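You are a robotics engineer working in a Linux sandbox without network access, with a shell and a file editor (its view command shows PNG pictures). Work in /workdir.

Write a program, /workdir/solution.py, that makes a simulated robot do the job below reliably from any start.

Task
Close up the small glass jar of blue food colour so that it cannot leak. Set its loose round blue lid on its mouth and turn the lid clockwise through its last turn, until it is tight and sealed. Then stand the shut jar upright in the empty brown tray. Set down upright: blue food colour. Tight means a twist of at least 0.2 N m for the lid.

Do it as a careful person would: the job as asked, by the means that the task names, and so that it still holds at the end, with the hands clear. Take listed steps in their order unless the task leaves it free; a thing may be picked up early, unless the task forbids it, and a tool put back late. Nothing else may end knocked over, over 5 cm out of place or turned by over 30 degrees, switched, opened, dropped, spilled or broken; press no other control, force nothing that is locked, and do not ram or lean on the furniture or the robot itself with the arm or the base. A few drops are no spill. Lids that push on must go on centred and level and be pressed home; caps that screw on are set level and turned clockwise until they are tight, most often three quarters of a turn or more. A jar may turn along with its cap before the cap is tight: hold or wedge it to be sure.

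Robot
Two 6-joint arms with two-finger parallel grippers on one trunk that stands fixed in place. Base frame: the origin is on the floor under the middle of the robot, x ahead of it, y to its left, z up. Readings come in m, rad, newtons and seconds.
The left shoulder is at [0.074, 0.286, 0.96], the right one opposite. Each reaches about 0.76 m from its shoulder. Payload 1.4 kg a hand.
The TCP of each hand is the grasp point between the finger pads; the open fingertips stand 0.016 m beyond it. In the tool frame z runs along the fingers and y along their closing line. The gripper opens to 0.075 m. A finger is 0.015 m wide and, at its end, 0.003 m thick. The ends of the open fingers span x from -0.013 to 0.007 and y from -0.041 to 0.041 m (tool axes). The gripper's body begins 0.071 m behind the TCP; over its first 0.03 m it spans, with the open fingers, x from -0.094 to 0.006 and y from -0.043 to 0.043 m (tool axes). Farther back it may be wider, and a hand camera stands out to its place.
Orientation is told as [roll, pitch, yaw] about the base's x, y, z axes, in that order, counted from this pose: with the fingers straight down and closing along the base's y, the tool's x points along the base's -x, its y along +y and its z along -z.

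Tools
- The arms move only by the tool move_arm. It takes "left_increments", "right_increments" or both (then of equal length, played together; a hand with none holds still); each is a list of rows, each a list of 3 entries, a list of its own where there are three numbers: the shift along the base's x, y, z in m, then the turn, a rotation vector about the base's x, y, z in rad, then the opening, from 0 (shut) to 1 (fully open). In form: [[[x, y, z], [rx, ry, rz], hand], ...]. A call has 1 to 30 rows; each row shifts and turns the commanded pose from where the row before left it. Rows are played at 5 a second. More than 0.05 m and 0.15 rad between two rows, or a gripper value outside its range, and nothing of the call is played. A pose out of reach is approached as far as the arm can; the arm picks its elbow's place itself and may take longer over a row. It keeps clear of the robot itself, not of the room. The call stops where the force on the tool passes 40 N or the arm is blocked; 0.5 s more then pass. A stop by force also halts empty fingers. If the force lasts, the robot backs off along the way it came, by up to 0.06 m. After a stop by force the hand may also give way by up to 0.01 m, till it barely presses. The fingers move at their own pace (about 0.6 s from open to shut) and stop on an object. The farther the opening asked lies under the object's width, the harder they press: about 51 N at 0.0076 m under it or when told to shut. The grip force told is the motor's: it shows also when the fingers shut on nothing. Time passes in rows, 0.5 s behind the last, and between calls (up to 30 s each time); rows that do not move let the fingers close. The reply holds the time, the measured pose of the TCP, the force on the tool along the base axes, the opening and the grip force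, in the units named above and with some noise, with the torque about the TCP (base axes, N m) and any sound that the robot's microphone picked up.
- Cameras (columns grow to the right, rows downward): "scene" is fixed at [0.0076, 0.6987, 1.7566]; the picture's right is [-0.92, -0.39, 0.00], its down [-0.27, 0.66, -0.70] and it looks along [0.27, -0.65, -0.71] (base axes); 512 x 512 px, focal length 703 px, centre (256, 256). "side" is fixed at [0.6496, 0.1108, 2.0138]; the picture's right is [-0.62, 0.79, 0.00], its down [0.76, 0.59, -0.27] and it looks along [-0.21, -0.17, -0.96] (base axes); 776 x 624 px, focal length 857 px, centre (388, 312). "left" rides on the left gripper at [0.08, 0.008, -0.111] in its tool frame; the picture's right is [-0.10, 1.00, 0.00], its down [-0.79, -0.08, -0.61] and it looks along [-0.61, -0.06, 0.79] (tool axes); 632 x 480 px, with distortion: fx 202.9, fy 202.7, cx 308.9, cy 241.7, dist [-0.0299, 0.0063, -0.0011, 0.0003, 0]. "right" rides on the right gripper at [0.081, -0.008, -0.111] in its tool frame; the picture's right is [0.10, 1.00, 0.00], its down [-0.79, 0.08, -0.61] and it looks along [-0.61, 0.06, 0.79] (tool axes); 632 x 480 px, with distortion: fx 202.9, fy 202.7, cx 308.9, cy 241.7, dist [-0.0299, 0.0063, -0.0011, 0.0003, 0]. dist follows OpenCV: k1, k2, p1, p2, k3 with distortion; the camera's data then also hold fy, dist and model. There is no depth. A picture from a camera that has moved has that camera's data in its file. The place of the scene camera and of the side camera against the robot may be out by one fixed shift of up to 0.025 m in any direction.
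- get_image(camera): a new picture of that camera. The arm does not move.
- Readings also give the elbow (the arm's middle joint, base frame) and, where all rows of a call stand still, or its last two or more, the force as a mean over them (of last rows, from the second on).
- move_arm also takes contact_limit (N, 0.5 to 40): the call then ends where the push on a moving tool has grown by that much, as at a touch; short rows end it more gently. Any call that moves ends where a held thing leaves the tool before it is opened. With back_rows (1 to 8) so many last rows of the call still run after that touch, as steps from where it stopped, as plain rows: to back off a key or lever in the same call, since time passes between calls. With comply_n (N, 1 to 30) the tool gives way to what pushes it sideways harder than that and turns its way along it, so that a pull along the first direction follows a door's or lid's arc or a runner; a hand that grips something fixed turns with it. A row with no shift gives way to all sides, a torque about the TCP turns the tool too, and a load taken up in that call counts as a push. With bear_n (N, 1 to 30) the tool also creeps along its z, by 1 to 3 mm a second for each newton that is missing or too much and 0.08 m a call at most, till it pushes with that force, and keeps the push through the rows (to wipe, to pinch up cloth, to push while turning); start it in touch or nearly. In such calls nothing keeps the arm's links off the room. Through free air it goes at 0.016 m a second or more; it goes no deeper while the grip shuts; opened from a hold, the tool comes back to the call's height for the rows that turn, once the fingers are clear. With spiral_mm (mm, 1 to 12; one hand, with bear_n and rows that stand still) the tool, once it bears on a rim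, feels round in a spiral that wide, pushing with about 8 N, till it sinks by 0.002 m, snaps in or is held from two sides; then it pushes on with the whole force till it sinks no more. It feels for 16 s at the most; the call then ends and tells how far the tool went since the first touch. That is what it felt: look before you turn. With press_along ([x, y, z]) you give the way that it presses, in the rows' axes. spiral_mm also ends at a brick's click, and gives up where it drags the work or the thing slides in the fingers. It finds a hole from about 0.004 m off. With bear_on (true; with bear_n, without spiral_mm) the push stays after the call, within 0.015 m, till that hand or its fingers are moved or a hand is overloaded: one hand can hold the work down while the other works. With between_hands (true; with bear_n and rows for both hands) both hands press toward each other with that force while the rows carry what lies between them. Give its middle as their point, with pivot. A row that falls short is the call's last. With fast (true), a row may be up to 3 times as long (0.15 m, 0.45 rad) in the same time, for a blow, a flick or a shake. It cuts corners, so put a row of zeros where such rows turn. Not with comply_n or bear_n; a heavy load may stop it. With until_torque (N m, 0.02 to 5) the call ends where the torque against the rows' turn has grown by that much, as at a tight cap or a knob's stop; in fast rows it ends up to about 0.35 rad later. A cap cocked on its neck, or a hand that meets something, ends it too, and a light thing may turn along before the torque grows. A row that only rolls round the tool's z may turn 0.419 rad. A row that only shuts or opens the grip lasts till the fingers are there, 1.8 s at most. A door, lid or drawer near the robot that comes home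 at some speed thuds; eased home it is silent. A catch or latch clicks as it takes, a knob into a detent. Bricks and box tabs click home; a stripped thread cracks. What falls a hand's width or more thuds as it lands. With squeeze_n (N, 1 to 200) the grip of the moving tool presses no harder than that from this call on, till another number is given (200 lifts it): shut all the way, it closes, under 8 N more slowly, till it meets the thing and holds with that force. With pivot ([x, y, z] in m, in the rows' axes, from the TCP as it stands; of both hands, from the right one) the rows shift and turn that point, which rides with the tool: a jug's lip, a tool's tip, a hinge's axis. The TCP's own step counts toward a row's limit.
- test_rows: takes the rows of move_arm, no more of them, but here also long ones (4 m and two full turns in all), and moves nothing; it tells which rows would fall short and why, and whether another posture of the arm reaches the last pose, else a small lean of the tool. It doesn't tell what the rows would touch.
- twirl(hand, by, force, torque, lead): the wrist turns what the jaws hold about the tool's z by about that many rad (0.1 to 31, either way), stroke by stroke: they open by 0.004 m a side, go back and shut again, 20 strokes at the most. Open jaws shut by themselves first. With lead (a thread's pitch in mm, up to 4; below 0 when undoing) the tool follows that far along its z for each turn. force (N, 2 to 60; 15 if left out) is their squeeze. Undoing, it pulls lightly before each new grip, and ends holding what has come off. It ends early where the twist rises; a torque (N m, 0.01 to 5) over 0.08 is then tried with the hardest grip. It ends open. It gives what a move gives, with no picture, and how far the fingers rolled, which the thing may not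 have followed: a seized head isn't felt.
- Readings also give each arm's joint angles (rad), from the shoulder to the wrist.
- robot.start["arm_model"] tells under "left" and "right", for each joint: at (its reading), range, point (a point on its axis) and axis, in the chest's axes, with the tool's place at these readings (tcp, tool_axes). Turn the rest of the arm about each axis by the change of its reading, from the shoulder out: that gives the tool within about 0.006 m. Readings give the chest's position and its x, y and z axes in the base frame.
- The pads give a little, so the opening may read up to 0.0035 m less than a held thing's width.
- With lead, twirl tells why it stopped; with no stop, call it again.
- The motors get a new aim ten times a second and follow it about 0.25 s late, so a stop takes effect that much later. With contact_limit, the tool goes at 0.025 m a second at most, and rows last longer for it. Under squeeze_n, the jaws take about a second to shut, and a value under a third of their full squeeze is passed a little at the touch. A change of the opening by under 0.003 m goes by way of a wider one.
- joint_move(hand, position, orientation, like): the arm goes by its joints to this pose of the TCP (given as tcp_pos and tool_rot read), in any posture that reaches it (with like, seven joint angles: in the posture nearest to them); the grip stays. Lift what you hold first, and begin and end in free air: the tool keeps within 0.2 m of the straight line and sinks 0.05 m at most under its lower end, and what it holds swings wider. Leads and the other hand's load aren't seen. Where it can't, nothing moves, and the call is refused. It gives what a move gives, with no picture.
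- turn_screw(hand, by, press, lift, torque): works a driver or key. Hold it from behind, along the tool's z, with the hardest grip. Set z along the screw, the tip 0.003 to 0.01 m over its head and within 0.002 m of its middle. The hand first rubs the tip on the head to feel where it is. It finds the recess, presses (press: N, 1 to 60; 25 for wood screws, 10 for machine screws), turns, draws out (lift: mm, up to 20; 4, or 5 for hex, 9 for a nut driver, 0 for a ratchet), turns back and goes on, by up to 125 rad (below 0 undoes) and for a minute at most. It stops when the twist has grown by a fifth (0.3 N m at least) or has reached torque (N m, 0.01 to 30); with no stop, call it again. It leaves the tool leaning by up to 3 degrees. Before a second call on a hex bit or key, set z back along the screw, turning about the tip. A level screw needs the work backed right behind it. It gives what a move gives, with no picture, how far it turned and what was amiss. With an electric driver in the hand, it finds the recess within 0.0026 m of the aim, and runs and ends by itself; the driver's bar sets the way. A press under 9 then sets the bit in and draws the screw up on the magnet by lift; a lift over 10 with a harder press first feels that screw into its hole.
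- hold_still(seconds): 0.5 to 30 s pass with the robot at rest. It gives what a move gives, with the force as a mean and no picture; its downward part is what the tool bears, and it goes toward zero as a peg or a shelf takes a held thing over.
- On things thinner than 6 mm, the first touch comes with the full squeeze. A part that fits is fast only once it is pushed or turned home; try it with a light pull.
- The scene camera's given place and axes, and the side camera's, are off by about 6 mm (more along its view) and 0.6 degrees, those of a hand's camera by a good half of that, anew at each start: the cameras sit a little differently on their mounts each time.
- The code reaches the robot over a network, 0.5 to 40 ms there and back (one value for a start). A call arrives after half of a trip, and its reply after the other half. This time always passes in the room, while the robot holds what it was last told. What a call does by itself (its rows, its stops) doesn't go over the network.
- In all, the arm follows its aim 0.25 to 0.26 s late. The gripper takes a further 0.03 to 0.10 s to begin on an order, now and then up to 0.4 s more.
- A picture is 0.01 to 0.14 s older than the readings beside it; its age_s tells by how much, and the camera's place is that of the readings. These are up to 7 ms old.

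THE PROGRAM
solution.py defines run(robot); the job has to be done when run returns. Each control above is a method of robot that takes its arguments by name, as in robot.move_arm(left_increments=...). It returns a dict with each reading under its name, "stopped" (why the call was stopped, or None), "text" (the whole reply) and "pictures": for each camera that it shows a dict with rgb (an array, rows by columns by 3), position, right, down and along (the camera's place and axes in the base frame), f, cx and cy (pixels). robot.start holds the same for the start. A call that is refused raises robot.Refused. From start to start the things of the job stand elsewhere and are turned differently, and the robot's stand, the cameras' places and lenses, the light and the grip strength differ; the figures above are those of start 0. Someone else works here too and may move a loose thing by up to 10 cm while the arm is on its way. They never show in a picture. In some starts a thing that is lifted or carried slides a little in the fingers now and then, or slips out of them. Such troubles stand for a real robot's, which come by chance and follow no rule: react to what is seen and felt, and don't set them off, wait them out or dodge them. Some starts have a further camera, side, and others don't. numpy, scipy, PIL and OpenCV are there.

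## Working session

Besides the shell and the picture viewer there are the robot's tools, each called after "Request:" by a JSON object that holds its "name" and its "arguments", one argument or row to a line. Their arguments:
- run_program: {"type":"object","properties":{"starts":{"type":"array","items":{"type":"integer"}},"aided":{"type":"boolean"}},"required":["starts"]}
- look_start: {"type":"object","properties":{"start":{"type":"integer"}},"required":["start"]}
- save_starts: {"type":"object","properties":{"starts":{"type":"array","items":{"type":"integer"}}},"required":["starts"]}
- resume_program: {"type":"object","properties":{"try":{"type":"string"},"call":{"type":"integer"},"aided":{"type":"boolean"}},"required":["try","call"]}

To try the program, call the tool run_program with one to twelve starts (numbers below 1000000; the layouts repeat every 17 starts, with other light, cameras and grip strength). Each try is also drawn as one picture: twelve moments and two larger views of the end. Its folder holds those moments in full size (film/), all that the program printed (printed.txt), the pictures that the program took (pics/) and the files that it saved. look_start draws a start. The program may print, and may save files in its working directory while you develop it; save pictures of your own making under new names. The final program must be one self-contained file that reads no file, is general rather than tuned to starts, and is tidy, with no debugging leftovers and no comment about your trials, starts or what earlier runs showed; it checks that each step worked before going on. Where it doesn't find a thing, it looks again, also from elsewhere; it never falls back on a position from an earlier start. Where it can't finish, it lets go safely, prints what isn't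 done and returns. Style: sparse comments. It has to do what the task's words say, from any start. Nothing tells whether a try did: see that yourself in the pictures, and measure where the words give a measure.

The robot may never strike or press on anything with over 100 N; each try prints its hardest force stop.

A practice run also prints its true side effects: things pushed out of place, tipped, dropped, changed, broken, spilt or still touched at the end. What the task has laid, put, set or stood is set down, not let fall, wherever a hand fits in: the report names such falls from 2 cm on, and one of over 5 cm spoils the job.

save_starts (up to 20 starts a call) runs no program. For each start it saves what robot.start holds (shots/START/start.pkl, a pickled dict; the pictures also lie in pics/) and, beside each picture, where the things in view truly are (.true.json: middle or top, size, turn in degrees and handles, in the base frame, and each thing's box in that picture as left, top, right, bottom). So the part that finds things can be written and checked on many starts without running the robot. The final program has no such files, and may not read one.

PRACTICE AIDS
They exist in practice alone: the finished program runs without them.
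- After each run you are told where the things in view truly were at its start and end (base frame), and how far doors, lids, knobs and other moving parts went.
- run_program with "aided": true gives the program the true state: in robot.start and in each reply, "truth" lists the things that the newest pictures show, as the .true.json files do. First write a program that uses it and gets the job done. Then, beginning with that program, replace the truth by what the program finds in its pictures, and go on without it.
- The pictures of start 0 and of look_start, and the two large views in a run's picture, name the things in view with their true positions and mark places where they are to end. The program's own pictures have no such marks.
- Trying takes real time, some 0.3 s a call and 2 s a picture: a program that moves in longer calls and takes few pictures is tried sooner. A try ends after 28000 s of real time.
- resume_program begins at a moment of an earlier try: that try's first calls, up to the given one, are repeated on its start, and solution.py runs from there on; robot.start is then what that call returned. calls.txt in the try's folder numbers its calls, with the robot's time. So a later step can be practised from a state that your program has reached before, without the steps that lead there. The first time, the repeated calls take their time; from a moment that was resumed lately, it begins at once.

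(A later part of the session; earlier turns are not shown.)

```bash
cd /workdir; cat src/e_find.py src/f_plan.py
```

```text
Trace = namedtuple("Trace", "foot axis fit")
Shape = namedtuple("Shape", "walls arcs")
JAR = Shape([(0.0218, 0.012, 0.055)], [(0.021, 0.0042, False), (0.0222, 0.0102, False), (0.0222, 0.0582, False)])
LID = Shape([(0.0191, 0.002, 0.015)], [(0.0195, 0.0007, False), (0.0183, 0.0178, True)])
OPEN_JAR = Shape(JAR.walls + [(0.0171, 0.082, 0.096)], JAR.arcs)
SHUT_JAR = Shape(JAR.walls + [(radius, low + SEATED, high + SEATED) for radius, low, high in LID.walls],
                 JAR.arcs + [(radius, height + SEATED, top) for radius, height, top in LID.arcs])


def outline(view, foot, axis, walls, arcs):
    """Points and tangents on a round thing's outline: walls (radius, from, to) and arcs (radius, height, is a top)."""
    toward = view.place - foot
    rise = toward @ axis
    toward = toward - rise * axis
    away = norm(toward)
    toward, side = toward / away, np.cross(axis, toward) / away
    points, tangents = [], []
    for (radius, low, high), sign in itertools.product(walls, (1, -1)):
        angle = sign * np.arccos(min(radius / away, 1))
        for height in np.linspace(low, high, 4 + int((high - low) / 0.004)):
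            points.append(foot + radius * (np.cos(angle) * toward + np.sin(angle) * side) + height * axis)
            tangents.append(sign * axis)
    for radius, height, top in arcs:
        limit, near = np.arccos(min(radius / away, 1)), (rise < height) == top
        for angle in np.linspace(-0.85, 0.85, 12) * (limit if near else np.pi - limit) + (0 if near else np.pi):
            points.append(foot + radius * (np.cos(angle) * toward + np.sin(angle) * side) + height * axis)
            tangents.append((1 if near != top else -1) * (np.cos(angle) * side - np.sin(angle) * toward))
    return np.array(points), np.array(tangents)


def seek(views, shape, foot, offsets, axis=UP):
    """The foot, moved by the offset that puts the shape's outline best on edges, and its score."""
    total = -20 * norm(offsets, axis=1)
    for view in views:
        points, tangents = outline(view, foot, axis, *shape)
        normals, moved = across(view, points, tangents)[1], points + offsets[:, None]
        pixels = view.project(moved)
        contrast = norm(sample(view.colour, pixels + 1.3 * normals) - sample(view.colour, pixels - 1.3 * normals), axis=-1)
        solid = sample(view.solid, pixels + 2.5 * normals)
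        total = total + np.where(view.shows(moved, pixels), ramp(contrast, 8, 45) * solid, 0.3).sum(axis=1)
    return foot + offsets[total.argmax()], total.max()


def square(reach, step=0.0015):
    steps = np.arange(-reach, reach + 1e-6, step)
    return np.array([[x, y, 0] for x in steps for y in steps])


def trace(views, shape, foot, slack, axis=UP, reaches=(3.5, 2, 1.5)):
    """Move a shape's outline onto the edges in the views; slack is the leeway in x, y, z and lean."""
    x, slack = np.zeros(5), np.r_[slack, slack[-1]] + 1e-6

    def errors(x):
        turn = rot([x[3], x[4], 0])
        return np.concatenate([weight * np.sum((view.project(foot + x[:3] + points @ turn.T) - found) * normals, axis=1)
                               for view, points, found, normals, weight in seen])

    for reach in reaches:
        seen, turn = [], rot([x[3], x[4], 0])
        for view in views:
            points, tangents = outline(view, foot + x[:3], turn @ axis, *shape)
            pixels, normals = across(view, points, tangents)
            found, strength = edges(view.colour, pixels, normals, reach)
            shown = view.shows(points, pixels)
            seen.append((view, (points - foot - x[:3])[shown] @ turn, found[shown], normals[shown],
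                         ramp(strength, 2, 10)[shown]))
        weights = np.concatenate([part[-1] for part in seen])
        if len(weights) < 12:
            return Trace(foot, axis, 0.0)
        x = least_squares(lambda x: np.r_[np.tanh(errors(x) / (0.5 * reach)) * 0.5 * reach, x / slack], x,
                          x_scale=np.minimum(slack, [0.001, 0.001, 0.001, 0.05, 0.05]), xtol=1e-3).x
    fit = np.mean((np.abs(errors(x)) < 0.8) & (weights > 0.5))
    return Trace(foot + x[:3], rot([x[3], x[4], 0]) @ axis, fit)


def share(view, image, foot, axis, rings):
    """The mean of an image on the near side of rings (radius, height) round an axis; None if they are hidden."""
    toward = view.place - foot
    around = level(np.arctan2(toward[1], toward[0]) + np.linspace(-1, 1, 9))
    points = foot + np.vstack([radius * around + height * axis for radius, height in rings])
    pixels = view.project(points)
    shown = view.shows(points, pixels)
    return sample(image, pixels[None])[0, shown].mean() if shown.mean() > 0.5 else None


def likeness(views, name, foot, axis=UP):
    """How well the colours at this place suit the jar or the lid, in a typical view; None if no view shows it."""
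    if name == "jar":
        body_rings = [(JAR_R, height) for height in (0.01, 0.02, 0.03, 0.04)]
        blue_rings = [(0.02, 0.005), (0.02, 0.007)], [(0.008, LIQUID_H), (-0.008, LIQUID_H)]
    else:
        blue_rings = [(0.018, 0.005), (0.018, 0.012)], [(0.012, LID_H), (-0.012, LID_H)]
        body_rings = sum(blue_rings, [])
    scores = []
    for view in views:
        solid = share(view, view.solid, foot, axis, body_rings)
        if solid is not None and view.place[2] - foot[2] < 4 * norm((view.place - foot)[:2]) + (name == "lid") * 9:
            blue = max(share(view, view.blue, foot, axis, rings) or 0 for rings in blue_rings)
            scores.append(min(2 * solid - 1, 2 * blue))
    return float(np.median(scores)) if scores else None


def vote(views, tests, radius):
    """For each cell: how well discs above it have the given looks, summed over the views that see them."""
    kernel = disc(int(radius / CELL)).astype(np.float32)
    kernel /= kernel.sum()
    total, weight = 0, 0
    for view in views:
        score, known = 1, 1
        for look, height in tests:
            image, detail = view.ortho(look(view), height)
            share = cv2.filter2D((detail > 0).astype(np.float32), -1, kernel)
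            score = np.minimum(score, cv2.filter2D(image * (detail > 0), -1, kernel) / (share + 1e-3))
            known = np.minimum(known, ramp(share, 0.4, 0.9))
        total, weight = total + score * known, weight + known
    return total, weight


def jar_votes(views):
    return vote(views, [(lambda view: view.blue, LIQUID_H), (lambda view: view.solid, 0.008),
                        (lambda view: view.solid, 0.03)], 0.017)


def lid_votes(views):
    return vote(views, [(lambda view: view.blue, height) for height in (0.003, LID_H)], 0.018)


def behind_jar(views, jar):
    """The views, with what the jar covers marked as hidden."""
    views = [copy.copy(view) for view in views]
    for view in views:
        centres = jar + np.outer(np.linspace(0.008, 0.06, 7), UP)
        toward = (view.place - centres) / norm(view.place - centres, axis=1, keepdims=True)
        view.hide(centres + JAR_R * toward, np.full(7, JAR_R - 0.002))
    return views


def best_cell(scores):
    return GRID[np.unravel_index(scores.argmax(), scores.shape)].copy(), scores.max()


def find_tray(views, allowed):
    """Middle and axes of the brown tray with nothing in it."""
    total, weight = 0, 0.02
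    for view in views:
        brown, detail = view.ortho(view.brown, TRAY_RIM - 0.003)
        detail = np.minimum(detail, 0.5)
        total, weight = total + (2 * brown - 1) * detail, weight + detail
    evidence = (total / weight).astype(np.float32)
    offsets = np.stack(np.meshgrid(*[CELL * np.arange(-100, 101)] * 2, indexing="ij"), -1)

    def best(turns):
        found = []
        for turn in turns:
            gap = box_distance(offsets @ about(2, turn)[:2, :2], TRAY_HALF - 0.015) - 0.015
            inside, around = gap < 0, (gap > 0) & (gap < 0.02)
            kernel = inside / inside.sum() - 0.5 * around / around.sum()
            scores = cv2.filter2D(evidence, -1, kernel.astype(np.float32), borderType=cv2.BORDER_CONSTANT)
            found.append((*best_cell(scores * allowed), turn))
        return max(found, key=lambda item: item[1])

    middle, score, turn = best(best(rad(np.arange(0, 180, 6)))[2] + rad(np.arange(-4, 5)))
    return middle, score, turn


def find_edge(views):
    """The table's near edge: its inward normal and its distance from the origin."""
    total, weight = 0, 1e-3
    for view in views:
        cloth, detail = view.ortho(np.maximum(view.cloth, view.brown))
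        total, weight = total + cloth * detail, weight + detail
    known = weight > 0.1
    points, values = GRID[known][:, :2], (total / weight)[known] - 0.5

    def best(turns, width):
        found = []
        for turn in turns:
            bins = (points @ level(turn)[:2] / CELL + CELLS + 0.5).astype(int)
            step = np.convolve(np.bincount(bins, values), np.repeat([1, -1], width), "same")
            step -= 0.2 * np.cumsum(np.bincount(bins, values > 0))
            found.append((step.max(), turn, (step.argmax() - CELLS - 0.5) * CELL))
        return max(found)

    _, turn, distance = best(best(rad(np.arange(-80, 81, 1.5)), 10)[1] + rad(np.arange(-2, 2.1, 0.25)), 4)
    above = [view for view in views if view.place @ level(turn) > distance]
    return find_edge(above) if 0 < len(above) < len(views) else (level(turn), distance)


Can = namedtuple("Can", "foot radius height")
Move = namedtuple("Move", "margin take give goal lift")
Capping = namedtuple("Capping", "margin hold turn")
STROKE = rad(64)


def way_out(axes):
    """The direction in which a hand leaves what it held."""
    return 0.15 * UP - level(heading_of(axes)) if axes[2, 2] > -np.cos(rad(71)) else 0.25 * UP - axes[:, 2]


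class Grasp(namedtuple("Grasp", "hand heading tilt height")):
    """The pads meet an upright thing's axis at this height above its foot."""

    def pose(self, foot, away=0.0):
        """The hand's pose on the thing, or drawn away from it."""
        axes = aimed(self.heading, self.tilt)
        return foot + self.height * UP - axes @ PAD + away * way_out(axes), axes


def jar_at(foot):
    return Can(foot, JAR_R, JAR_H + 0.012)


def lid_at(foot):
    return Can(foot, LID_R, LID_H)


LID_GRIPS = [(rad(tilt), 0.0145) for tilt in (30, 36, 24, 42, 16)]
JAR_GRIPS = [(rad(tilt), height) for tilt, height in ((48, 0.05), (40, 0.05), (56, 0.052), (62, 0.057), (67, 0.062),
                                                     (30, 0.052))]


class Planner:
    """Chooses grasps and places. A margin of 1 is ample; below 0 something touches or is out of reach."""

    def __init__(self, hands, edge, bare):
        self.hands, self.edge, self.bare = hands, edge, bare
        self.tray = None

    def to_tray(self, points):
        middle, turn = self.tray
        return (points - middle) @ about(2, turn)

    def off_tray(self, points):
        return box_distance(self.to_tray(points), np.r_[TRAY_HALF, TRAY_RIM])

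    def inside(self, place):
        """How far inside the tray's rim a place is."""
        return -box_distance(self.to_tray(place)[:2], TRAY_HALF)

    def ground(self, place):
        return at(place, TRAY_FLOOR if self.tray is not None and self.inside(place) > 0 else 0)

    def vacate(self, cans):
        for can in cans:
            self.bare[norm(GRID - can.foot, axis=-1) < 2.5 * can.radius] = 1

    def inland(self, points):
        return points @ self.edge[0] - self.edge[1]

    def other_body(self, hand):
        other = next(other for other in self.hands if other is not hand)
        return body(other.arm, *other.pose, other.gap)

    def margin(self, hand, pose, gap, cans, other=None):
        room = hand.arm.room(hand.joints(*pose)) / 0.16
        if room < 0:
            return room
        centres, radii = body(hand.arm, *pose, gap)
        tips = 0.02 * (radii < 0.0045)
        table = box_distance(np.c_[self.inland(centres) - 1, centres[:, 2] - TABLE + 1], 1) + tips
        gaps = [table, box_distance(centres - PLATE_MIDDLE, PLATE_HALF) - 0.005]
        gaps += [can_distance(centres, *can) for can in cans]
        if self.tray is not None:
            gaps.append(self.off_tray(centres))
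        if other is not None:
            gaps.append((cdist(centres, other[0]) - other[1] - ARM_ROOM[:, None] - ARM_ROOM).min(axis=1))
        return min(room, (np.min(gaps, axis=0) - radii).min() / 0.016)

    def best_grasp(self, hand, grip, foot, cans, aways=(0, 0.035, 0.07), prefer=None):
        """The best heading for a tilt and height."""
        best, other = (-1, None), self.other_body(hand)
        bearing = hand.arm.bearing(foot)
        for offset in rad([0, 12, -12, 24, -24, 36, -36, 48, -48, 60, -60, 72, -72]):
            grasp = Grasp(hand, bearing + offset, *grip)
            margin = 1.2 - 0.25 * abs(offset)
            for away in aways:
                if margin > best[0]:
                    margin = min(margin, self.margin(hand, grasp.pose(foot, away), OPEN, cans, other) - 0.1 * abs(offset))
            if margin > best[0]:
                best = margin, grasp
        return best

    def carry(self, take, give, start, goal, lift):
        """Grasps and foot places along a level carry."""
        count = int(max(norm(goal - start) / 0.015, abs(give.heading - take.heading) / 0.08)) + 3
        for t in np.linspace(0, 1, count):
            yield (take._replace(heading=take.heading + t * (give.heading - take.heading)),
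                   at(start + t * (goal - start), lift))

    def carry_margin(self, take, give, thing, goal, lift, cans):
        margin, other = 9, self.other_body(take.hand)
        for grasp, foot in self.carry(take, give, thing.foot, goal, lift):
            gaps = [box_distance(foot + thing.height / 2 * UP - PLATE_MIDDLE, PLATE_HALF + [0, 0, 0.1]) - thing.radius]
            gaps += [max(norm((foot - can.foot)[:2]) - can.radius - thing.radius, foot[2] - can.foot[2] - can.height)
                     for can in cans]
            gaps.append(max(self.off_tray(at(foot, 0)) - thing.radius, foot[2] - TABLE - TRAY_RIM))
            margin = min(margin, min(gaps) / 0.012, self.margin(take.hand, grasp.pose(foot), 2 * thing.radius, cans, other))
        return margin

    def move(self, thing, grips, goals, cans, lifts=(0.012, 0.03), worth=lambda goal: 1):
        """The best way to bring a thing to one of the goals, which come in order of preference."""
        takes = [self.best_grasp(hand, grip, thing.foot, cans) for grip in grips for hand in self.hands]
        takes = sorted((item for item in takes if item[0] > 0), key=lambda item: -min(item[0], 0.9))
        best = Move(0, None, None, None, None)
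        for rank, goal in enumerate(goals if takes else []):
            limit = min(takes[0][0], 0.9) - 0.01 * rank
            if limit > best.margin:
                limit = min(limit, worth(goal) - 0.01 * rank)
            for margin, take in takes:
                if min(margin, limit) <= best.margin + 0.03:
                    break
                given, give = self.best_grasp(take.hand, take[2:], goal, cans)
                for lift in lifts:
                    total = min(margin, given, limit) - 4 * (lift - lifts[0])
                    if total > best.margin:
                        total = min(total, self.carry_margin(take, give, thing, goal, lift, cans))
                    if total > best.margin:
                        best = Move(total, take, give, goal, lift)
        return best

    def seating(self, jar, lid):
        """The best way to bring the lid over the jar's mouth."""
        best = Move(0, None, None, None, None)
        mouth = jar + JAR_H * UP
        for rank, (grip, hand) in enumerate(itertools.product(LID_GRIPS, self.hands)):
            given, give = self.best_grasp(hand, grip, mouth, [], (0, 0.06))
            if min(given, 1 - 0.03 * rank) > best.margin:
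                taken, take = self.best_grasp(hand, grip, lid, [jar_at(jar)])
                margin = min(given, taken, 1 - 0.03 * rank)
                if margin > best.margin:
                    best = Move(margin, take, give, mouth, JAR_H + 0.02)
        return best

    def capping(self, jar):
        """A low, flat hold on the jar, and the middle of the other hand's strokes on the lid."""
        best = Capping(0, None, None)
        lid = jar + (JAR_H - 0.012) * UP
        for holder, turner in (self.hands, self.hands[::-1]):
            holds = [Grasp(holder, holder.arm.bearing(jar) + rad(offset), rad(tilt), 0.027)
                     for tilt in (84, 79, 74) for offset in range(-48, 49, 12)]
            holds = [(min(self.margin(holder, hold.pose(jar, away), OPEN, []) for away in (0, 0.05)), hold) for hold in holds]
            for held, hold in sorted(holds, key=lambda item: -min(item[0], 1))[:4]:
                if min(held, 1) <= best.margin:
                    break
                other = body(holder.arm, *hold.pose(jar), 2 * JAR_R)
                for tilt, offset in itertools.product((36, 44, 28, 52, 60), (0, -10, 10, -20, 20)):
                    turn = Grasp(turner, turner.arm.bearing(jar) + rad(offset), rad(tilt), 0.012)
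                    margin = min(held, 1)
                    for part in (0.5, -0.5, 0):
                        if margin > best.margin:
                            pose = turn._replace(heading=turn.heading + part * STROKE).pose(lid)
                            margin = min(margin, self.margin(turner, pose, 0.056, [], other))
                    if margin > best.margin:
                        best = Capping(margin, hold, turn)
        return best

    @staticmethod
    def raised(hand, place, axes, rise):
        """The pose lifted, and drawn in as far as the arm's reach needs."""
        for back in np.arange(0, 0.2, 0.02):
            lifted = place + rise * UP - back * level(hand.arm.bearing(place)), axes
            if rise == 0 or hand.arm.room(hand.joints(*lifted)) > 0.08:
                break
        return lifted

    @staticmethod
    def drawn_back(hand):
        place, axes = hand.pose
        for away in (0.07, 0.055, 0.04, 0.02, 0):
            pose = place + away * way_out(axes), axes
            if hand.arm.room(hand.joints(*pose)) > 0:
                break
        return pose

    def route(self, hand, pose, cans, least=0):
        """A clear path to the pose: straight by the joints, or raised at either end."""
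        other, best = self.other_body(hand), (-9, None)
        ends = min(self.margin(hand, end, hand.gap, cans, other) for end in (hand.pose, pose))
        for first, last in sorted(itertools.product((0, 0.05, 0.1, 0.17), repeat=2),
                                  key=lambda rises: sum(rises) + 3 * max(least - rises[0], 0)):
            path = hand.route([self.raised(hand, *end, rise) for end, rise in ((hand.pose, first), (pose, last)) if rise] + [pose])
            margin = min(self.margin(hand, hand.pose_at(q), hand.gap, cans, other) for q in path)
            if margin > best[0] + 0.05:
                best = margin, path
            if margin > min(1.3, ends - 0.1):
                break
        if best[0] < min(0, ends - 0.1):
            raise Trouble(f"the {hand.name} arm has no clear way")
        return best[1]

    def lookout(self, hand, target, heading, cans):
        """A high pose from which the hand's camera sees the target."""
        other = self.other_body(hand)
        for back, offset in itertools.product(np.arange(0.02, 0.3, 0.02), (1, 0.5, 0)):
            way = hand.arm.bearing(target) + offset * wrap(heading - hand.arm.bearing(target))
            for tilt in (rad(25), rad(35), rad(12)):
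                pose = at(target - back * level(way), 0.165), aimed(way, tilt)
                if self.margin(hand, pose, OPEN, cans, other) > 0.9:
                    return pose
        raise Trouble(f"the {hand.name} hand has no place to look from")

    def side_view(self, hand, mouth, heading, cans):
        """A pose from which the hand's camera sees the jar's mouth across the other hand's heading."""
        other, best = self.other_body(hand), (-9, None)
        for offset, back, tilt in itertools.product(range(-48, 49, 12), (0.07, 0.1, 0.14, 0.19, 0.25), (28, 40, 15)):
            way = hand.arm.bearing(mouth) + rad(offset)
            worth = abs(np.sin(way - heading)) - 3 * back - 0.002 * (abs(offset) + abs(tilt - 28))
            pose = mouth - back * level(way) + 0.035 * UP, aimed(way, rad(tilt))
            if worth > best[0] and self.margin(hand, pose, OPEN, cans, other) > 1:
                best = worth, pose
        return best[1]

    def is_free(self, place, radius, cans):
        i, j = cell(place).round().astype(int)
        size = int(radius / CELL) + 2
        return (size <= min(i, j) and max(i, j) < CELLS - size and self.inland(place) > radius + 0.03
                and self.bare[i - size:i + size, j - size:j + size].mean() > 0.8 and self.off_tray(place) > radius + 0.02
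                and all(norm((place - can.foot)[:2]) > can.radius + radius + 0.03 for can in cans))

    def places(self, depths, radius, cans, near):
        """Free places at these distances from the edge, the nearest first."""
        normal, distance = self.edge
        places = [at(normal * (distance + depth) + np.cross(normal, UP) * along, 0)
                  for depth in depths for along in np.arange(-0.8, 0.8, 0.025)]
        places = [place for place in places if self.is_free(place, radius, cans)
                  and all(norm((place - hand.arm.base)[:2]) < 0.78 for hand in self.hands)]
        return sorted(places, key=lambda place: norm(place - near))

    def in_tray(self):
        """Places well inside the tray, the middle first."""
        middle, turn = self.tray
        inside = np.array([[x, y, TRAY_FLOOR] for x in np.linspace(-0.05, 0.05, 5) for y in np.linspace(-0.09, 0.09, 7)])
        return list(middle + inside[np.argsort(norm(inside[:, :2] / TRAY_HALF, axis=1))] @ about(2, turn).T)
```

```bash
cd /workdir; cat src/g_job.py | head -330
```

```text
Held = namedtuple("Held", "name grasp foot axis")
SHAPES = {"jar": JAR, "lid": LID}
LOOKOUTS = (0.43, 0.15, 1.0, -28, 18), (0.52, 0.025, 0.97, -47, 31)
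NEAR_EDGE, INLAND = (0.06, 0.08), (0.07, 0.11, 0.15, 0.19)
TIGHT, JAR_WEIGHT = 0.6, 1.4
WIDTHS = {"jar": 2 * JAR_R, "lid": 2 * LID_R}


class Job:
    def __init__(self, robot):
        self.robot = robot
        reading = dict(robot.start)
        self.hands = [Hand(robot, "right", reading), Hand(robot, "left", reading)]
        self.fixed = {}
        self.cloth = self.planner = None
        self.jar = self.lid = None
        self.found = self.capped = self.tight = False
        self.turned = 0.0

    def other(self, hand):
        return self.hands[hand is self.hands[0]]

    def cans(self):
        cans = [] if self.jar is None else [jar_at(self.jar)]
        return cans + ([] if self.lid is None else [lid_at(self.lid)])

    # Seeing

    def masked(self, view):
        for hand in self.hands:
            view.hide(*body(hand.arm, *hand.pose, hand.gap))
        view.hide(PLATE_BALLS, np.full(len(PLATE_BALLS), 0.037))
        return view

    def picture(self, camera):
        return self.robot.get_image(camera=camera)["pictures"][camera]

    def look(self, hand, register=True):
        """A picture from the hand, which also corrects where the hand is thought to be."""
        hand.refresh()
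        view = self.masked(View(self.picture(hand.name), hand))
        if register and (self.cloth.register(view, (8, 4), (0.0015, 0.006)) or self.cloth.search(view)):
            self.adopt(view)
            self.robot.regs.append((hand.name, self.robot.n, hand.q, hand.shift, rotvec(hand.twist), view.quality, hand.weight))
        return view

    @staticmethod
    def adopt(view):
        offsets = view.offsets(view.place, view.axes)
        view.hand.shift, view.hand.twist = offsets[:3], rot(offsets[3:])

    def overview(self):
        views = []
        for camera, pose in self.fixed.items():
            view = View(self.picture(camera))
            if pose:
                view.place, view.axes = pose
            self.masked(view)
            if pose or self.cloth.search(view):
                self.fixed[camera] = view.place, view.axes
                views.append(view)
        return views

    def park_pose(self, hand):
        side = np.sign(hand.arm.base[1])
        return np.array([0.33, 0.33 * side, 1.0]), aimed(rad(-35 * side), rad(8))

    def survey(self):
        """Map the cloth and calibrate all cameras on it."""
        start = self.robot.start["pictures"]
        fixed = {name: [self.masked(View(start[name]))] for name in start if name not in ("left", "right")}
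        shots = {hand: [self.masked(View(start[hand.name], hand))] for hand in self.hands}
        for hand in self.hands:
            hand.follow(hand.route([self.park_pose(hand)]))
        for name in fixed:
            fixed[name].append(self.masked(View(self.picture(name))))
        for hand in self.hands:
            side = np.sign(hand.arm.base[1])
            shots[hand].append(self.look(hand, register=False))
            for x, y, z, heading, tilt in LOOKOUTS:
                hand.follow(hand.route([(np.array([x, y * side, z]), aimed(rad(heading * side), rad(tilt)))]))
                shots[hand].append(self.look(hand, register=False))
            hand.follow(hand.route([self.park_pose(hand)]))
            hand.mount = find_mount(hand, shots[hand])
            for view in shots[hand]:
                view.remount(hand.mount)
        fixed = {name: max(views[::-1], key=View.coverage) for name, views in fixed.items()}
        self.cloth = Cloth(list(fixed.values()) + [view for views in shots.values() for view in views[1:]])
        self.fixed = {name: (view.place, view.axes) if view in self.cloth.views else None for name, view in fixed.items()}
        for view in self.cloth.views:
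            if view.hand:
                self.adopt(view)
        self.planner = Planner(self.hands, find_edge(self.cloth.views), self.cloth.bare)
        return self.cloth.views

    def scan(self, hand):
        """Pictures of the table from above its middle."""
        side = np.sign(hand.arm.base[1])
        self.park_both()
        views = []
        for x, y, z, heading, tilt in LOOKOUTS:
            self.travel(hand, (np.array([x, y * side, z]), aimed(rad(heading * side), rad(tilt))))
            views.append(self.look(hand))
        self.park(hand)
        return views

    def lid_on_jar(self, views):
        """The lid's outline at the jar's mouth, or None if it isn't there."""
        found = max((trace(views, lid_outline, self.jar + rise * UP, [0.003, 0.003, 0.004, 0.1])
                     for rise in (SEATED, SEATED + 0.006, JAR_H)), key=lambda found: found.fit)
        self.note('lid_on', t=found, blue=blueness(views, found), views=views[:3])
        return found if found.fit > 0.55 and blueness(views, found) > 0.2 else None

    def identify(self, views):
        """Find the things anew in these views. Says whether all were found."""
        allowed = (self.planner.inland(GRID) > 0) & np.any([norm((GRID - hand.arm.base)[..., :2], axis=-1) < 0.85
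                                                            for hand in self.hands], axis=0)

        def find(votes, views, shape):
            guess, score = best_cell(votes[0] / (votes[1] + 0.6) * allowed)
            found = trace(views, shape, self.planner.ground(guess), [0.01, 0.01, 0, 0])
            self.note('find', t=found, score=float(score))
            return found.foot if score > 0.35 and found.fit > 0.55 else None

        middle, score, turn = find_tray(views, allowed)
        self.note('tray', middle=middle, score=float(score))
        if score < 0.55:
            return False
        self.planner.tray = middle, turn
        jar = find(jar_votes(views), views, jar_outline)
        if jar is None:
            return False
        self.jar, self.lid = jar, None
        if any(hand.held for hand in self.hands):
            return True
        on_jar = self.lid_on_jar(views)
        if on_jar:
            self.capped = on_jar.foot[2] < self.jar[2] + SEATED + 0.005
            self.lid = None if self.capped else on_jar.foot
            return True
        views = behind_jar(views, self.jar)
        allowed &= norm(GRID - self.jar, axis=-1) > JAR_R + LID_R - 0.005
        self.lid = find(lid_votes(views), views, lid_outline)
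        if self.lid is not None:
            self.capped, self.tight, self.turned = False, False, 0.0
        return self.lid is not None

    def locate(self):
        """Find the things, looking from elsewhere if need be."""
        views = [self.look(hand) for hand in self.hands] + self.overview()
        for hand in self.hands:
            if self.identify(views):
                return
            views = [view for view in views if view.hand] + self.scan(hand) + self.overview()
        if not self.identify(views):
            raise Trouble("the jar, its lid or the tray is not to be seen")

    def confirm(self, views, name):
        """Check that the jar or the lid is where it was, and refine its place."""
        foot = getattr(self, name)
        if name == "lid" and foot[2] > self.jar[2] + LIQUID_H:
            return
        if name == "lid":
            views = behind_jar(views, self.jar)
        total, weight = (jar_votes if name == "jar" else lid_votes)(views)
        i, j = cell(foot).round().astype(int)
        near = np.s_[max(i - 3, 0):i + 4, max(j - 3, 0):j + 4]
        if weight[i, j] < 0.5:
            return
        found = trace(views, SHAPES[name], foot, [0.002, 0.002, 0, 0])
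        score = (total[near] / (weight[near] + 0.01)).max()
        self.note('confirm ' + name, t=found, score=float(score), n=len(views), views=views if len(views) == 1 else None)
        if score < 0.4 or found.fit < 0.45:
            raise Trouble(f"the {name} is not where it was")
        setattr(self, name, found.foot)

    def check(self, hand, wide=True):
        views = [self.look(hand)] + (self.overview() if wide else [])
        self.confirm(views, "jar")
        if self.lid is not None:
            self.confirm(views, "lid")
        return views

    def sight(self, hand, views):
        """Measure how the held thing lies in the fingers."""
        held, (place, axes) = hand.held, hand.pose
        shape = capped_outline if held.name == "jar" and self.capped else SHAPES[held.name]
        found = trace(views, shape, place + axes @ held.foot, [0.004, 0.004, 0.004, 0.1], axes @ held.axis)
        self.note('sight', t=found, was=place + axes @ held.foot, views=views)
        if found.fit > 0.5:
            hand.held = held._replace(foot=(found.foot - place) @ axes, axis=found.axis @ axes)
        return found

    # Moving

    def travel(self, hand, pose, cans=None):
        rise = 0 if self.found else TABLE + 0.16 - hand.pose[0][2]
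        hand.follow(self.planner.route(hand, pose, self.cans() if cans is None else cans, rise))

    def park(self, hand):
        if norm(hand.pose[0] - self.park_pose(hand)[0]) > 0.03:
            self.travel(hand, self.park_pose(hand))

    def park_both(self):
        upper, lower = sorted(self.hands, key=lambda hand: -hand.pose[0][2])
        try:
            self.park(upper)
        except Trouble:
            self.park(lower)
            self.park(upper)
        self.park(lower)

    def take(self, grasp, name, squeeze):
        hand = grasp.hand
        self.park(self.other(hand))
        hand.grip(OPEN)
        self.travel(hand, self.planner.lookout(hand, getattr(self, name), grasp.heading, self.cans()))
        self.check(hand)
        self.travel(hand, grasp.pose(getattr(self, name), 0.06))
        self.check(hand, wide=False)
        foot = getattr(self, name)
        hand.line(*grasp.pose(foot, 0.012), speed=0.08)
        hand.line(*grasp.pose(foot), speed=0.03)
        hand.settle(*grasp.pose(foot))
        self.close_on(grasp, name, foot, squeeze)

    def close_on(self, grasp, name, foot, squeeze):
        hand = grasp.hand
        hand.relax()
        if abs(hand.grip(0, squeeze) - WIDTHS[name] + 0.0015) > 0.004:
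            raise Trouble(f"the {hand.name} hand missed the {name}")
        place, axes = hand.pose
        hand.held = Held(name, grasp, (foot - place) @ axes * [1, 0, 1], UP @ axes)
        self.note('took ' + name, gap=hand.gap * 1e3, foot=hand.carried())

    def release(self, hand):
        """Open the hand gently and draw it back."""
        hand.weight = 0
        hand.relax()
        hand.grip(min(hand.gap + 0.008, OPEN), 15)
        hand.held = None
        hand.grip(OPEN)
        hand.line(*self.planner.drawn_back(hand), speed=0.08)

    def upright(self, hand, grasp):
        """Tool axes near the grasp's that keep the held thing upright."""
        axes = aimed(grasp.heading, grasp.tilt)
        lean = np.cross(axes @ hand.held.axis, UP)
        return rot(lean * ramp(norm(lean), rad(3), rad(7))) @ axes

    def set_down(self, grasp, goal):
        hand, name = grasp.hand, grasp.hand.held.name
        axes = self.upright(hand, grasp)
        place = goal - axes @ hand.held.foot
        hand.line(place + 0.01 * UP, axes, speed=0.04)
        hand.settle(place + 0.01 * UP, axes, 0.003, 3)
        ok = hand.lower(0.03)
        self.note('down', foot=hand.carried(), goal=goal, ok=ok)
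        setattr(self, name, self.planner.ground(hand.carried()))
        self.release(hand)

    def shift_thing(self, move, name):
        """Carry the jar or the lid low over the table to its goal."""
        hand = move.take.hand
        self.note('shift ' + name, m=move)
        self.take(move.take, name, 30)
        start = getattr(self, name)
        hand.weight = JAR_WEIGHT * (name == "jar")
        hand.line(*move.take.pose(at(start, move.lift)), speed=0.04)
        hand.settle(*move.take.pose(at(start, move.lift)), 0.003, 3)
        self.sight(hand, [self.look(hand)])
        hand.follow([hand.joints(*grasp.pose(foot))
                     for grasp, foot in self.planner.carry(move.take, move.give, start, move.goal, move.lift)])
        self.sight(hand, [self.look(hand)] + self.overview())
        self.set_down(move.give, move.goal)
        self.check(hand)

    # The steps

    def make_room(self):
        """Move the jar, or else the lid, to where the lid can be set on."""
        planner, jar, lid = self.planner, self.jar, self.lid
        moves = [("jar", planner.move(jar_at(jar), JAR_GRIPS, planner.places(NEAR_EDGE, JAR_R, [lid_at(lid)], jar), [lid_at(lid)],
                                      worth=lambda goal: min(planner.capping(goal).margin, planner.seating(goal, lid).margin)))]
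        if moves[0][1].margin < 0.3:
            moves.append(("jar", planner.move(jar_at(jar), JAR_GRIPS, planner.places(INLAND, JAR_R, [lid_at(lid)], jar),
                                              [lid_at(lid)], worth=lambda goal: planner.seating(goal, lid).margin)))
            moves.append(("lid", planner.move(lid_at(lid), LID_GRIPS, planner.places(INLAND, 0.06, [jar_at(jar)], lid),
                                              [jar_at(jar)], worth=lambda goal: planner.seating(jar, goal).margin)))
        return max(moves, key=lambda item: item[1].margin)

    def fetch_lid(self):
        seating = self.planner.seating(self.jar, self.lid)
        self.note('seating', m=seating)
        if seating.margin < 0.4:
            name, move = self.make_room()
            if move.margin > seating.margin:
                return self.shift_thing(move, name)
        if not seating.take:
            raise Trouble("neither hand can bring the lid to the jar")
        self.take(seating.take, "lid", 40)
        seating.take.hand.line(*seating.take.pose(self.lid, 0.04), speed=0.08)
        self.lid = None

    def seat(self, hand):
        """Set the held lid on the jar's mouth so that it slips over the neck."""
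        watcher = self.other(hand)
        margin, give = self.planner.best_grasp(hand, hand.held.grasp[2:], self.jar + JAR_H * UP, [], (0, 0.06))
        if margin < 0.05:
            return self.lay_aside(hand)
        self.travel(hand, give.pose(self.jar + (JAR_H + 0.04) * UP), [Can(self.jar, JAR_R + 0.015, JAR_H + 0.022)])
        self.check(hand)
        self.travel(watcher, self.planner.side_view(watcher, self.jar + JAR_H * UP, give.heading, self.cans()))
        for attempt in range(8):
            axes = self.upright(hand, give)
            place = self.jar + JAR_H * UP - axes @ hand.held.foot
            hand.line(place + 0.008 * UP, axes, speed=0.04)
            hand.settle(place + 0.007 * UP, axes, 0.002, 4)
            hand.relax()
            views = [self.look(hand), self.look(watcher)]
            self.confirm(views, "jar")
            self.sight(hand, views)
            mouth = self.jar + JAR_H * UP
            turn = hand.aim(mouth - hand.pose[1] @ hand.held.foot)
            q = hand.q
            q[1] += turn + 0.7 * hand.PLAY[1]
            for _ in range(6):
                hand.send([q])
                self.note('probe', depth=(hand.carried() - mouth) * 1e3)
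                q[1] += rad(0.35)
```

```bash
cd /workdir; cat src/g_job.py | tail -n +331; cat dev/r3.py dev/spy.py dev/mk.sh dev/ed.py dev/n.sh
```

```text
                if hand.carried()[2] < mouth[2] - 0.0045:
                    self.release(hand)
                    self.capped = True
                    views = self.check(hand, wide=False) + [self.look(watcher)]
                    found = self.lid_on_jar(views)
                    if not found or found.foot[2] > self.jar[2] + SEATED + 0.005:
                        raise Trouble("the lid does not sit on the jar")
                    return self.park(watcher)
        raise Trouble("the lid does not slip over the neck")

    def lay_aside(self, hand):
        """Put the held lid on a free place."""
        for place in self.planner.places(INLAND, 0.04, self.cans(), hand.pose[0]):
            margin, give = self.planner.best_grasp(hand, hand.held.grasp[2:], place, self.cans())
            if margin > 0.4:
                self.travel(hand, give.pose(place + 0.03 * UP))
                self.sight(hand, [self.look(hand)])
                return self.set_down(give, place)
        raise Trouble("there is no free place for the lid")

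    def stroke(self, grasp, lid, holder):
        """Turn the gripped lid clockwise; returns the twist that both hands bear at the end."""
        hand, push = grasp.hand, -(8 if self.turned < rad(100) else 4) * UP
        hand.follow([hand.joints(*grasp.pose(lid))] * 2, push)
        begun, angle, twist = self.turned + heading_of(hand.pose[1]), 0.0, 0.3 * (self.turned > rad(230))
        while angle < STROKE - 0.01 and twist < TIGHT:
            step = min(rad(8 if twist < 0.17 else 4 if twist < 0.4 else 1.5), STROKE - angle)
            angle += step
            hand.follow([hand.joints(*grasp._replace(heading=grasp.heading - angle + part * step).pose(lid))
                         for part in (0.5, 0)], push)
            twist = (hand.reading[hand.name + "_ft_torque"][2] - hand.reading[holder.name + "_ft_torque"][2]) / 2
            self.turned = begun - heading_of(hand.pose[1])
            if twist > 0.17 or angle > STROKE - 0.01:
                self.note('turn', turned=np.degrees(self.turned), twist=twist, T=hand.reading[hand.name + "_ft_torque"][2])
        return twist

    def tighten(self):
        """Hold the jar with one hand and turn the lid tight with the other."""
        self.park_both()
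        plan = self.planner.capping(self.jar)
        self.note('capping', c=plan)
        if plan.margin < 0.4:
            move = self.planner.move(jar_at(self.jar), JAR_GRIPS, self.planner.places(NEAR_EDGE, JAR_R, [], self.jar), [],
                                     worth=lambda goal: self.planner.capping(goal).margin)
            if move.margin > 0 and self.planner.capping(move.goal).margin > plan.margin + 0.15:
                return self.shift_thing(move, "jar")
        if not plan.hold:
            raise Trouble("there is no place where both hands reach the jar")
        holder, hand = plan.hold.hand, plan.turn.hand
        self.take(plan.hold, "jar", 60)
        self.jar = at(holder.carried(), 0)
        grasp = plan.turn._replace(heading=plan.turn.heading + STROKE / 2)
        self.travel(hand, grasp.pose(self.jar + SEATED * UP, 0.05))
        found = self.lid_on_jar([self.look(hand)])
        if not found:
            raise Trouble("the lid is not on the jar")
        lid, twist = at(found.foot, SEATED), 0
        hand.line(*grasp.pose(lid), speed=0.05)
        for _ in range(9):
            hand.settle(*grasp.pose(lid))
            self.close_on(grasp, "lid", lid, 50)
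            twist = self.stroke(grasp, lid, holder)
            if twist >= TIGHT:
                break
            hand.relax()
            hand.grip(0.056)
            hand.held = None
            hand.follow([hand.joints(*grasp._replace(heading=heading).pose(lid))
                         for heading in np.linspace(heading_of(hand.pose[1]), grasp.heading, 10)])
        self.tight = twist >= TIGHT and self.turned > rad(200)
        self.release(hand)
        self.park(hand)
        self.jar = at(holder.carried(), 0)
        self.release(holder)
        self.check(holder)
        if not self.tight:
            raise Trouble("the lid did not come tight in its last turn")

    def stand_in_tray(self):
        self.park_both()
        move = self.planner.move(jar_at(self.jar), JAR_GRIPS, self.planner.in_tray(), [], (0.03,))
        if not move.take:
            raise Trouble("neither hand can bring the jar to the tray")
        self.shift_thing(move, "jar")
        self.park(move.take.hand)
        self.locate()

    def done(self):
        return self.tight and self.planner.inside(self.jar) > JAR_R + 0.015

    def advance(self):
        carrier = next((hand for hand in self.hands if hand.held), None)
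        if carrier:
            self.seat(carrier)
        elif not self.capped:
            self.fetch_lid()
        elif not self.tight:
            self.tighten()
        else:
            self.stand_in_tray()

    def let_go(self):
        """Bring the hands clear. Only a lid that is carried freely stays in the hand."""
        for hand in sorted(self.hands, key=lambda hand: -hand.pose[0][2]):
            hand.refresh()
            if hand.held and hand.gap < WIDTHS[hand.held.name] - 0.008:
                hand.held, hand.weight = None, 0
            if hand.held and hand.held.name == "jar" and hand.held.grasp.tilt < rad(72):
                self.set_down(hand.held.grasp._replace(heading=heading_of(hand.pose[1])), self.planner.ground(hand.carried()))
            elif hand.held and hand.held.name == "lid" and not self.capped:
                pass
            elif hand.gap < OPEN - 0.004:
                self.release(hand)

    def work(self):
        self.found = self.identify(self.survey())
        if self.found:
            self.planner.vacate(self.cans())
        for _ in range(24):
            try:
                if not self.found:
                    self.let_go()
                    self.locate()
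                    self.found = True
                if self.done():
                    return
                self.advance()
            except Trouble as trouble:
                print(f"Looking again, as {trouble}.")
                self.found = False
                self.troubles += 1
                if self.troubles > 4:
                    raise
        raise Trouble("too many attempts")

    troubles = 0

    def note(self, *args, **more):
        pass


def run(robot):
    spy=Spy(robot); j=Job(spy)
    try:
        j.work(); print('DONE',spy.t,spy.n,'turned %.0f'%np.degrees(j.turned),spy.tell())
    except Exception as e:
        print('FAILED',repr(e),traceback.format_exc()[-600:] if not isinstance(e,Trouble) else '')
    dump(spy)
import pickle,time,traceback
np.set_printoptions(suppress=True,precision=1,linewidth=200)
class Spy:
    def __init__(s,r): s.r=r; s.start=r.start; s.Refused=r.Refused; s.T={}; s.t=0; s.n=0; s.calls=[]; s.regs=[]; s.see(r.start)
    def see(s,x):
        for t in x.get('truth',[]): s.T[{'blue food colour jar':'jar','spare tray':'tray'}.get(t['name'],t['name'])]=t
        s.t=x.get('time_s',s.t)
    def __getattr__(s,n):
        def f(**k):
            x=getattr(s.r,n)(**k); s.see(x); s.n+=1
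            s.calls.append((s.n,n,{a:b for a,b in x.items() if a not in('pictures','text','truth','arm_model')},{a:s.T.get(a) for a in('jar','lid','tray')}))
            if x.get('stopped'): print('   STOP',s.n,x['stopped'],'|',s.tell())
            for line in x['text'].split('\n'):
                if any(w in line.lower() for w in('sound','heard','thud','click','crack')): print('   SOUND',s.n,line[:150])
            return x
        return f
    def tell(s):
        return ' '.join('%s %s y%d t%d'%(n[0].upper(),(np.array(s.T[n]['centre'])*1e3).round().astype(int),s.T[n]['yaw'],s.T[n]['tilt']) for n in('jar','lid') if n in s.T)
def fmt(v):
    if isinstance(v,Trace): return '%s ax%s f%.2f'%(v.foot*1e3,np.degrees(v.axis[:2]),v.fit)
    if isinstance(v,Grasp): return '%s%+.0f/%.0f'%(v.hand.name[0],np.degrees(v.heading),np.degrees(v.tilt))
    if isinstance(v,(Move,Capping)): return '('+' '.join(fmt(x) for x in v)+')'
    if isinstance(v,float): return '%.2f'%v
    if isinstance(v,np.ndarray) and np.abs(v).max()<1 and np.abs(v).max()>0.7: return str((v*1e3).round())
    return str(v)
LOG=[]; TXT=[]
def slim(v):
    w=copy.copy(v); w.hand=v.hand and v.hand.name
    for k in('solid','colour','pattern','blue','cloth','brown','patches'): delattr(w,k)
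    w.open_depth=w.open_depth.astype('f2'); return w
def note(self,tag,views=None,**k):
    line=' '.join(['%.0f #%d'%(self.robot.t,self.robot.n),tag,*['%s=%s'%(a,fmt(b)) for a,b in k.items()],'|',self.robot.tell()])
    TXT.append(line)
    if views: LOG.append((self.robot.n,tag,[vars(slim(v)) for v in views],{a:tuple(b) if isinstance(b,Trace) else None for a,b in k.items()},dict(self.robot.T)))
Job.note=note
_print=print
def print(*a,**k):
    TXT.append('>> '+' '.join(map(str,a))); _print(*a,**k)
def dump(spy):
    open('notes.txt','w').write('\n'.join(TXT)+'\n'); pickle.dump(LOG,open('log.pkl','wb')); pickle.dump(spy.calls,open('calls.pkl','wb')); pickle.dump(spy.regs,open("regs.pkl","wb"))
cd /workdir; cat src/[a-y]_*.py > dev/lib.py
if [ -n "$1" ]; then cat dev/lib.py dev/spy.py $1 > solution.py; fi
def sub(p,*pairs):
    p='/workdir/src/'+p; s=open(p).read()
    for a,b in zip(pairs[::2],pairs[1::2]):
        assert s.count(a)==1,(s.count(a),a); s=s.replace(a,b)
    open(p,'w').write(s)
def between(p,a,b,new):
    p='/workdir/src/'+p; s=open(p).read(); i=s.index(a); j=s.index(b,i+1) if b else len(s)
    open(p,'w').write(s[:i]+new+s[j:])
cat /workdir/runs/$1*/notes.txt | cut -c1-${2:-200}
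```

```bash
cd /workdir; cat dev/t7.py dev/t8.py dev/ov.py dev/cl.py dev/r4.py; cat runs/018_start0/printed.txt | cut -c1-400 | head -40
```

```text
from ov import *
import os
G=pickle.load(open('/tmp/gauge.pkl','rb')); rng=np.random.default_rng(0)
runs=[os.path.basename(r) for p in sys.argv[1:] for r in sorted(glob.glob(f'/workdir/runs/{p}*'))]
pos={'jar':[],'lid':[]}; neg={'jar':[],'lid':[]}
for run in runs:
    g=np.r_[G.get(run,[0,0]),0]/1e3; c=0
    for n,tag,V,k,T in logs(run):
        if tag=='sight' and len(V)!=2 or c>12: continue
        for name,sh in(('jar',JAR),('lid',LID)):
            t=T.get(name)
            if not t or t['tilt']>1 or t['centre'][2]!=(0.81 if name=='jar' else 0.769): continue
            foot=at(t['centre'],0)+g; W=V if name=='jar' else behind_jar(V,at(T['jar']['centre'],0)+g)
            if likeness(W,name,foot) is None: continue
            f=trace(W,sh,seek(W,sh,foot+np.r_[rng.normal(0,.004,2),0],square(.012)),[.003,.003,0,0]); l=likeness(W,name,f.foot); c+=1
            e=(f.foot-foot)[:2]*1e3; pos[name].append((*e,f.fit,l or 0))
            if norm(e)>2 or f.fit<.55 or (l or 0)<.45: print(run,n,tag,name,len(V),e,'%.2f %.2f'%(f.fit,l or 0),'d%.2f'%norm(V[0].place-foot))
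            for _ in range(4):
                p=foot+level(rng.uniform(0,6.3))*rng.uniform(.025,.1)
                f=trace(W,sh,seek(W,sh,p,square(.012)),[.003,.003,0,0]); l=likeness(W,name,f.foot)
                if l is not None and norm(f.foot-foot)>.006:
                    neg[name].append((f.fit,l))
                    if f.fit>.5 and l>.3: print('   NEG',run,n,name,len(V),(f.foot-foot)[:2]*1e3,'%.2f %.2f'%(f.fit,l))
np.set_printoptions(precision=2)
for k in pos: a=np.array(pos[k]); b=np.array(neg[k]); print(k,len(a),'rms',a[:,:2].std(0),'fit,like 5%',np.percentile(a[:,2:],5,axis=0),'neg',len(b),np.percentile(b,[90,99],axis=0))
from data import *
from lib import *
d=load(0)
class R: start=d['start']
rd=dict(d['start']); H=[Hand(R,k,rd) for k in('right','left')]
def G(g): return None if g is None else '%s%+.0f/%.0f'%(g.hand.name[0],np.degrees(g.heading),np.degrees(g.tilt))
n=level(rad(45.)); t=np.cross(n,UP)
for u in(0.178,0.228,0.278):
    P=Planner(H,(n,u),None)
    for depth in(0.045,0.06,0.08,0.1):
        out=[]
        for a in np.arange(0.275,0.56,0.04):
            p=at(n*(u+depth)+t*a,0); c=P.capping(p); out.append('%.2f %s %s'%(c.margin,G(c.hold),G(c.turn)) if c.hold else '-')
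        print(u,depth,' | '.join(out))
import sys,pickle,glob; sys.path.insert(0,'/workdir/dev')
from lib import *
from sheet import sheet
np.set_printoptions(suppress=True,precision=1,linewidth=200)
def revive(d):
    v=View.__new__(View); pic=dict(rgb=d['rgb'],position=d['place'],right=d['axes'][:,0],down=d['axes'][:,1],along=d['axes'][:,2],f=1,cx=0,cy=0)
    v.__init__(pic); vars(v).update(d); v.open_depth=v.open_depth.astype('f4')*(v.place[2]>TABLE+0.015); return v
def logs(run):
    for n,tag,V,k,T in pickle.load(open(glob.glob(f'/workdir/runs/{run}/log.pkl')[0],'rb')): yield n,tag,[revive(d) for d in V],k,T
def crop(v,centre,size,pts=None,S=420):
    c=v.project(centre[None])[0]; r=size*v.focal[0]/v.depth(centre); s=S/(2*r)
    M=np.array([[s,0,S/2-s*c[0]],[0,s,S/2-s*c[1]]]); im=cv2.warpAffine(v.rgb[...,::-1].copy(),M,(S,S),flags=cv2.INTER_CUBIC)
    if pts is not None:
        px=v.project(pts); sh=v.shows(pts,px)
        for p,o in zip(px@M[:,:2].T+M[:,2],sh): cv2.circle(im,(int(p[0]*4),int(p[1]*4)),5,(0,0,255) if o else (0,255,255),-1,cv2.LINE_AA,2)
    return im
def grid(ims,cols,out='/workdir/v/s.png'):
    while len(ims)%cols: ims.append(0*ims[0])
    cv2.imwrite(out,np.vstack([np.hstack(ims[k:k+cols]) for k in range(0,len(ims),cols)]))
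def rect(v,foot,S=4,w=32,z0=-8,z1=122):
    t=(v.place-foot)*[1,1,0]; t/=norm(t); s=np.cross(UP,t)
    a,z=np.meshgrid(np.arange(-w,w,1/S)/1e3,np.arange(z1,z0,-1/S)/1e3)
    P=foot+a[...,None]*s+z[...,None]*UP
    im=sample(v.rgb[...,::-1].copy(),v.project(P),cv2.INTER_CUBIC)
    for r,zz in((21.5,20),(21.5,60),(16.2,85),(16.2,95)):
        for sg in(1,-1): cv2.circle(im,(int((w+sg*r)*S),int((z1-zz)*S)),1,(0,0,255),-1)
    return im
import sys,pickle,glob; sys.path.insert(0,'/workdir/dev')
from lib import *
np.set_printoptions(suppress=True,precision=1,linewidth=220)
C=pickle.load(open(glob.glob(f'/workdir/runs/{sys.argv[1]}/calls.pkl')[0],'rb')); h=sys.argv[2]
for n,name,r,T in C[int(sys.argv[3])-1:int(sys.argv[4])]:
    if h+'_tcp_pos' in r:
        R=Rotation.from_euler('xyz',r[h+'_tool_rot']).as_matrix()@DOWN
        print(n,name[:4],'%.0f'%r['time_s'],(np.array(r[h+'_tcp_pos'])*1e3).round(),'hd %.1f tl %.1f'%(np.degrees(heading_of(R)),np.degrees(np.arccos(-R[2,2]))),'q',np.degrees(r[h+'_joint angles'])[[0,1,3,4,5,6]].round(),'gap %.1f'%(r[h+'_finger_gap']*1e3),'F',np.round(r[h+'_ft_force']),*[k[0]+str((np.array(T[k]['centre'])*1e3).round().astype(int))+'y%d t%d'%(T[k]['yaw'],T[k]['tilt']) for k in sys.argv[5:] if T[k]])
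def run(robot):
    print(robot.start['text'][:900]); print([k for k in robot.start])
    row=[[0,0,0],[0,0,-0.07],0]
    r=robot.test_rows(right_increments=[row]*10); print(r['text']); print({k:v for k,v in r.items() if k!='text'})
    r=robot.move_arm(right_increments=[row]*2); print(r['text'][:700]); print(r['stopped'])
time_s: 121.1
left_tcp_pos: [0.5038, -0.1702, 0.7918]
left_tool_rot: [0.477, -1.47, -0.451]
left_ft_force: [-0.7, 1.6, 0.9]
left_ft_torque: [-0.07, 0.07, -0.08]
left_finger_gap: 0.0415
left_grasp_force: 50.8
left_joint angles: [1.037, 1.367, 0.0, 1.08, -0.691, 2.63, 0.115]
left_elbow: [0.2019, 0.0601, 1.0141]
right_tcp_pos: [0.5065, -0.1673, 0.8654]
right_tool_rot: [0.028, -0.508, 0.422]
right_ft_force: [3.5, -0.7, 7.5]
right_ft_torque: [0.14, 0.15, 0.09]
right_finger_gap: 0.038
right_grasp_force: 51.2
right_joint angles: [0.265, 0.531, 0.0, 1.648, 0.463, 1.466, -0.14]
right_elbow: [0.2081, -0.26, 1.1879]
right joints allow a turn about the tool's z of: [0.0, -1.745]
chest position: [-0.0001, -0.0, 0.96]
chest axes: [[1.0, 0.0, 0.0001], [0.0, 1.0, 0.0], [-0.0001, 0.0, 1.0]]
['stopped', 'text', 'time_s', 'left_tcp_pos', 'left_tool_rot', 'left_ft_force', 'left_ft_torque', 'left_finger_gap', 'left_grasp_force', 'left_joint angles', 'left_elbow', 'right_tcp_pos', 'right_tool_rot', 'right_ft_force', 'right_ft_torque', 'right_finger_gap', 'right_grasp_force', 'right_joint angles', 'right_elbow', "right joints allow a turn about the tool's z of", 'chest position', 'chest ax
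right hand would fall short: row 2, 3, 4, 5, 6, 7, 8, 9, 10 (row 2: the arm would meet the other arm; short by 0.0 m and 0.07 rad; no clear posture reaches the last pose from here; it does with the tool turned by [-0.227, 0.07, -0.105] rad about the base axes)
{'stopped': None, 'right hand would fall short': 'row 2, 3, 4, 5, 6, 7, 8, 9, 10 (row 2: the arm would meet the other arm; short by 0.0 m and 0.07 rad; no clear posture reaches the last pose from here; it does with the tool turned by [-0.227, 0.07, -0.105] rad about the base axes)', 'pictures': {}}
time_s: 122.0
left_tcp_pos: [0.5038, -0.1702, 0.7918]
left_tool_rot: [0.478, -1.47, -0.451]
left_ft_force: [-0.8, 0.5, 1.1]
left_ft_torque: [0.0, -0.15, -0.08]
left_finger_gap: 0.0415
left_grasp_force: 50.7
left_joint angles: [1.037, 1.367, 0.0, 1.08, -0.691, 2.63, 0.115]
left_elbow: [0.2019, 0.0601, 1.0141]
right_tcp_pos: [0.5063, -0.1672, 0.8654]
right_tool_rot: [0.031, -0.511, 0.38]
right_ft_force: [5.2, 0.0, 7.7]
right_ft_torque: [-0.04, 0.25, 0.12]
right_finger_gap: 0.038
right_grasp_force: 50.9
right_joint angles: [0.267, 0.527, 0.0, 1.655, 0.454, 1.485, -0.098]
right_elbow: [0.207, -0.2599, 1.188]
```

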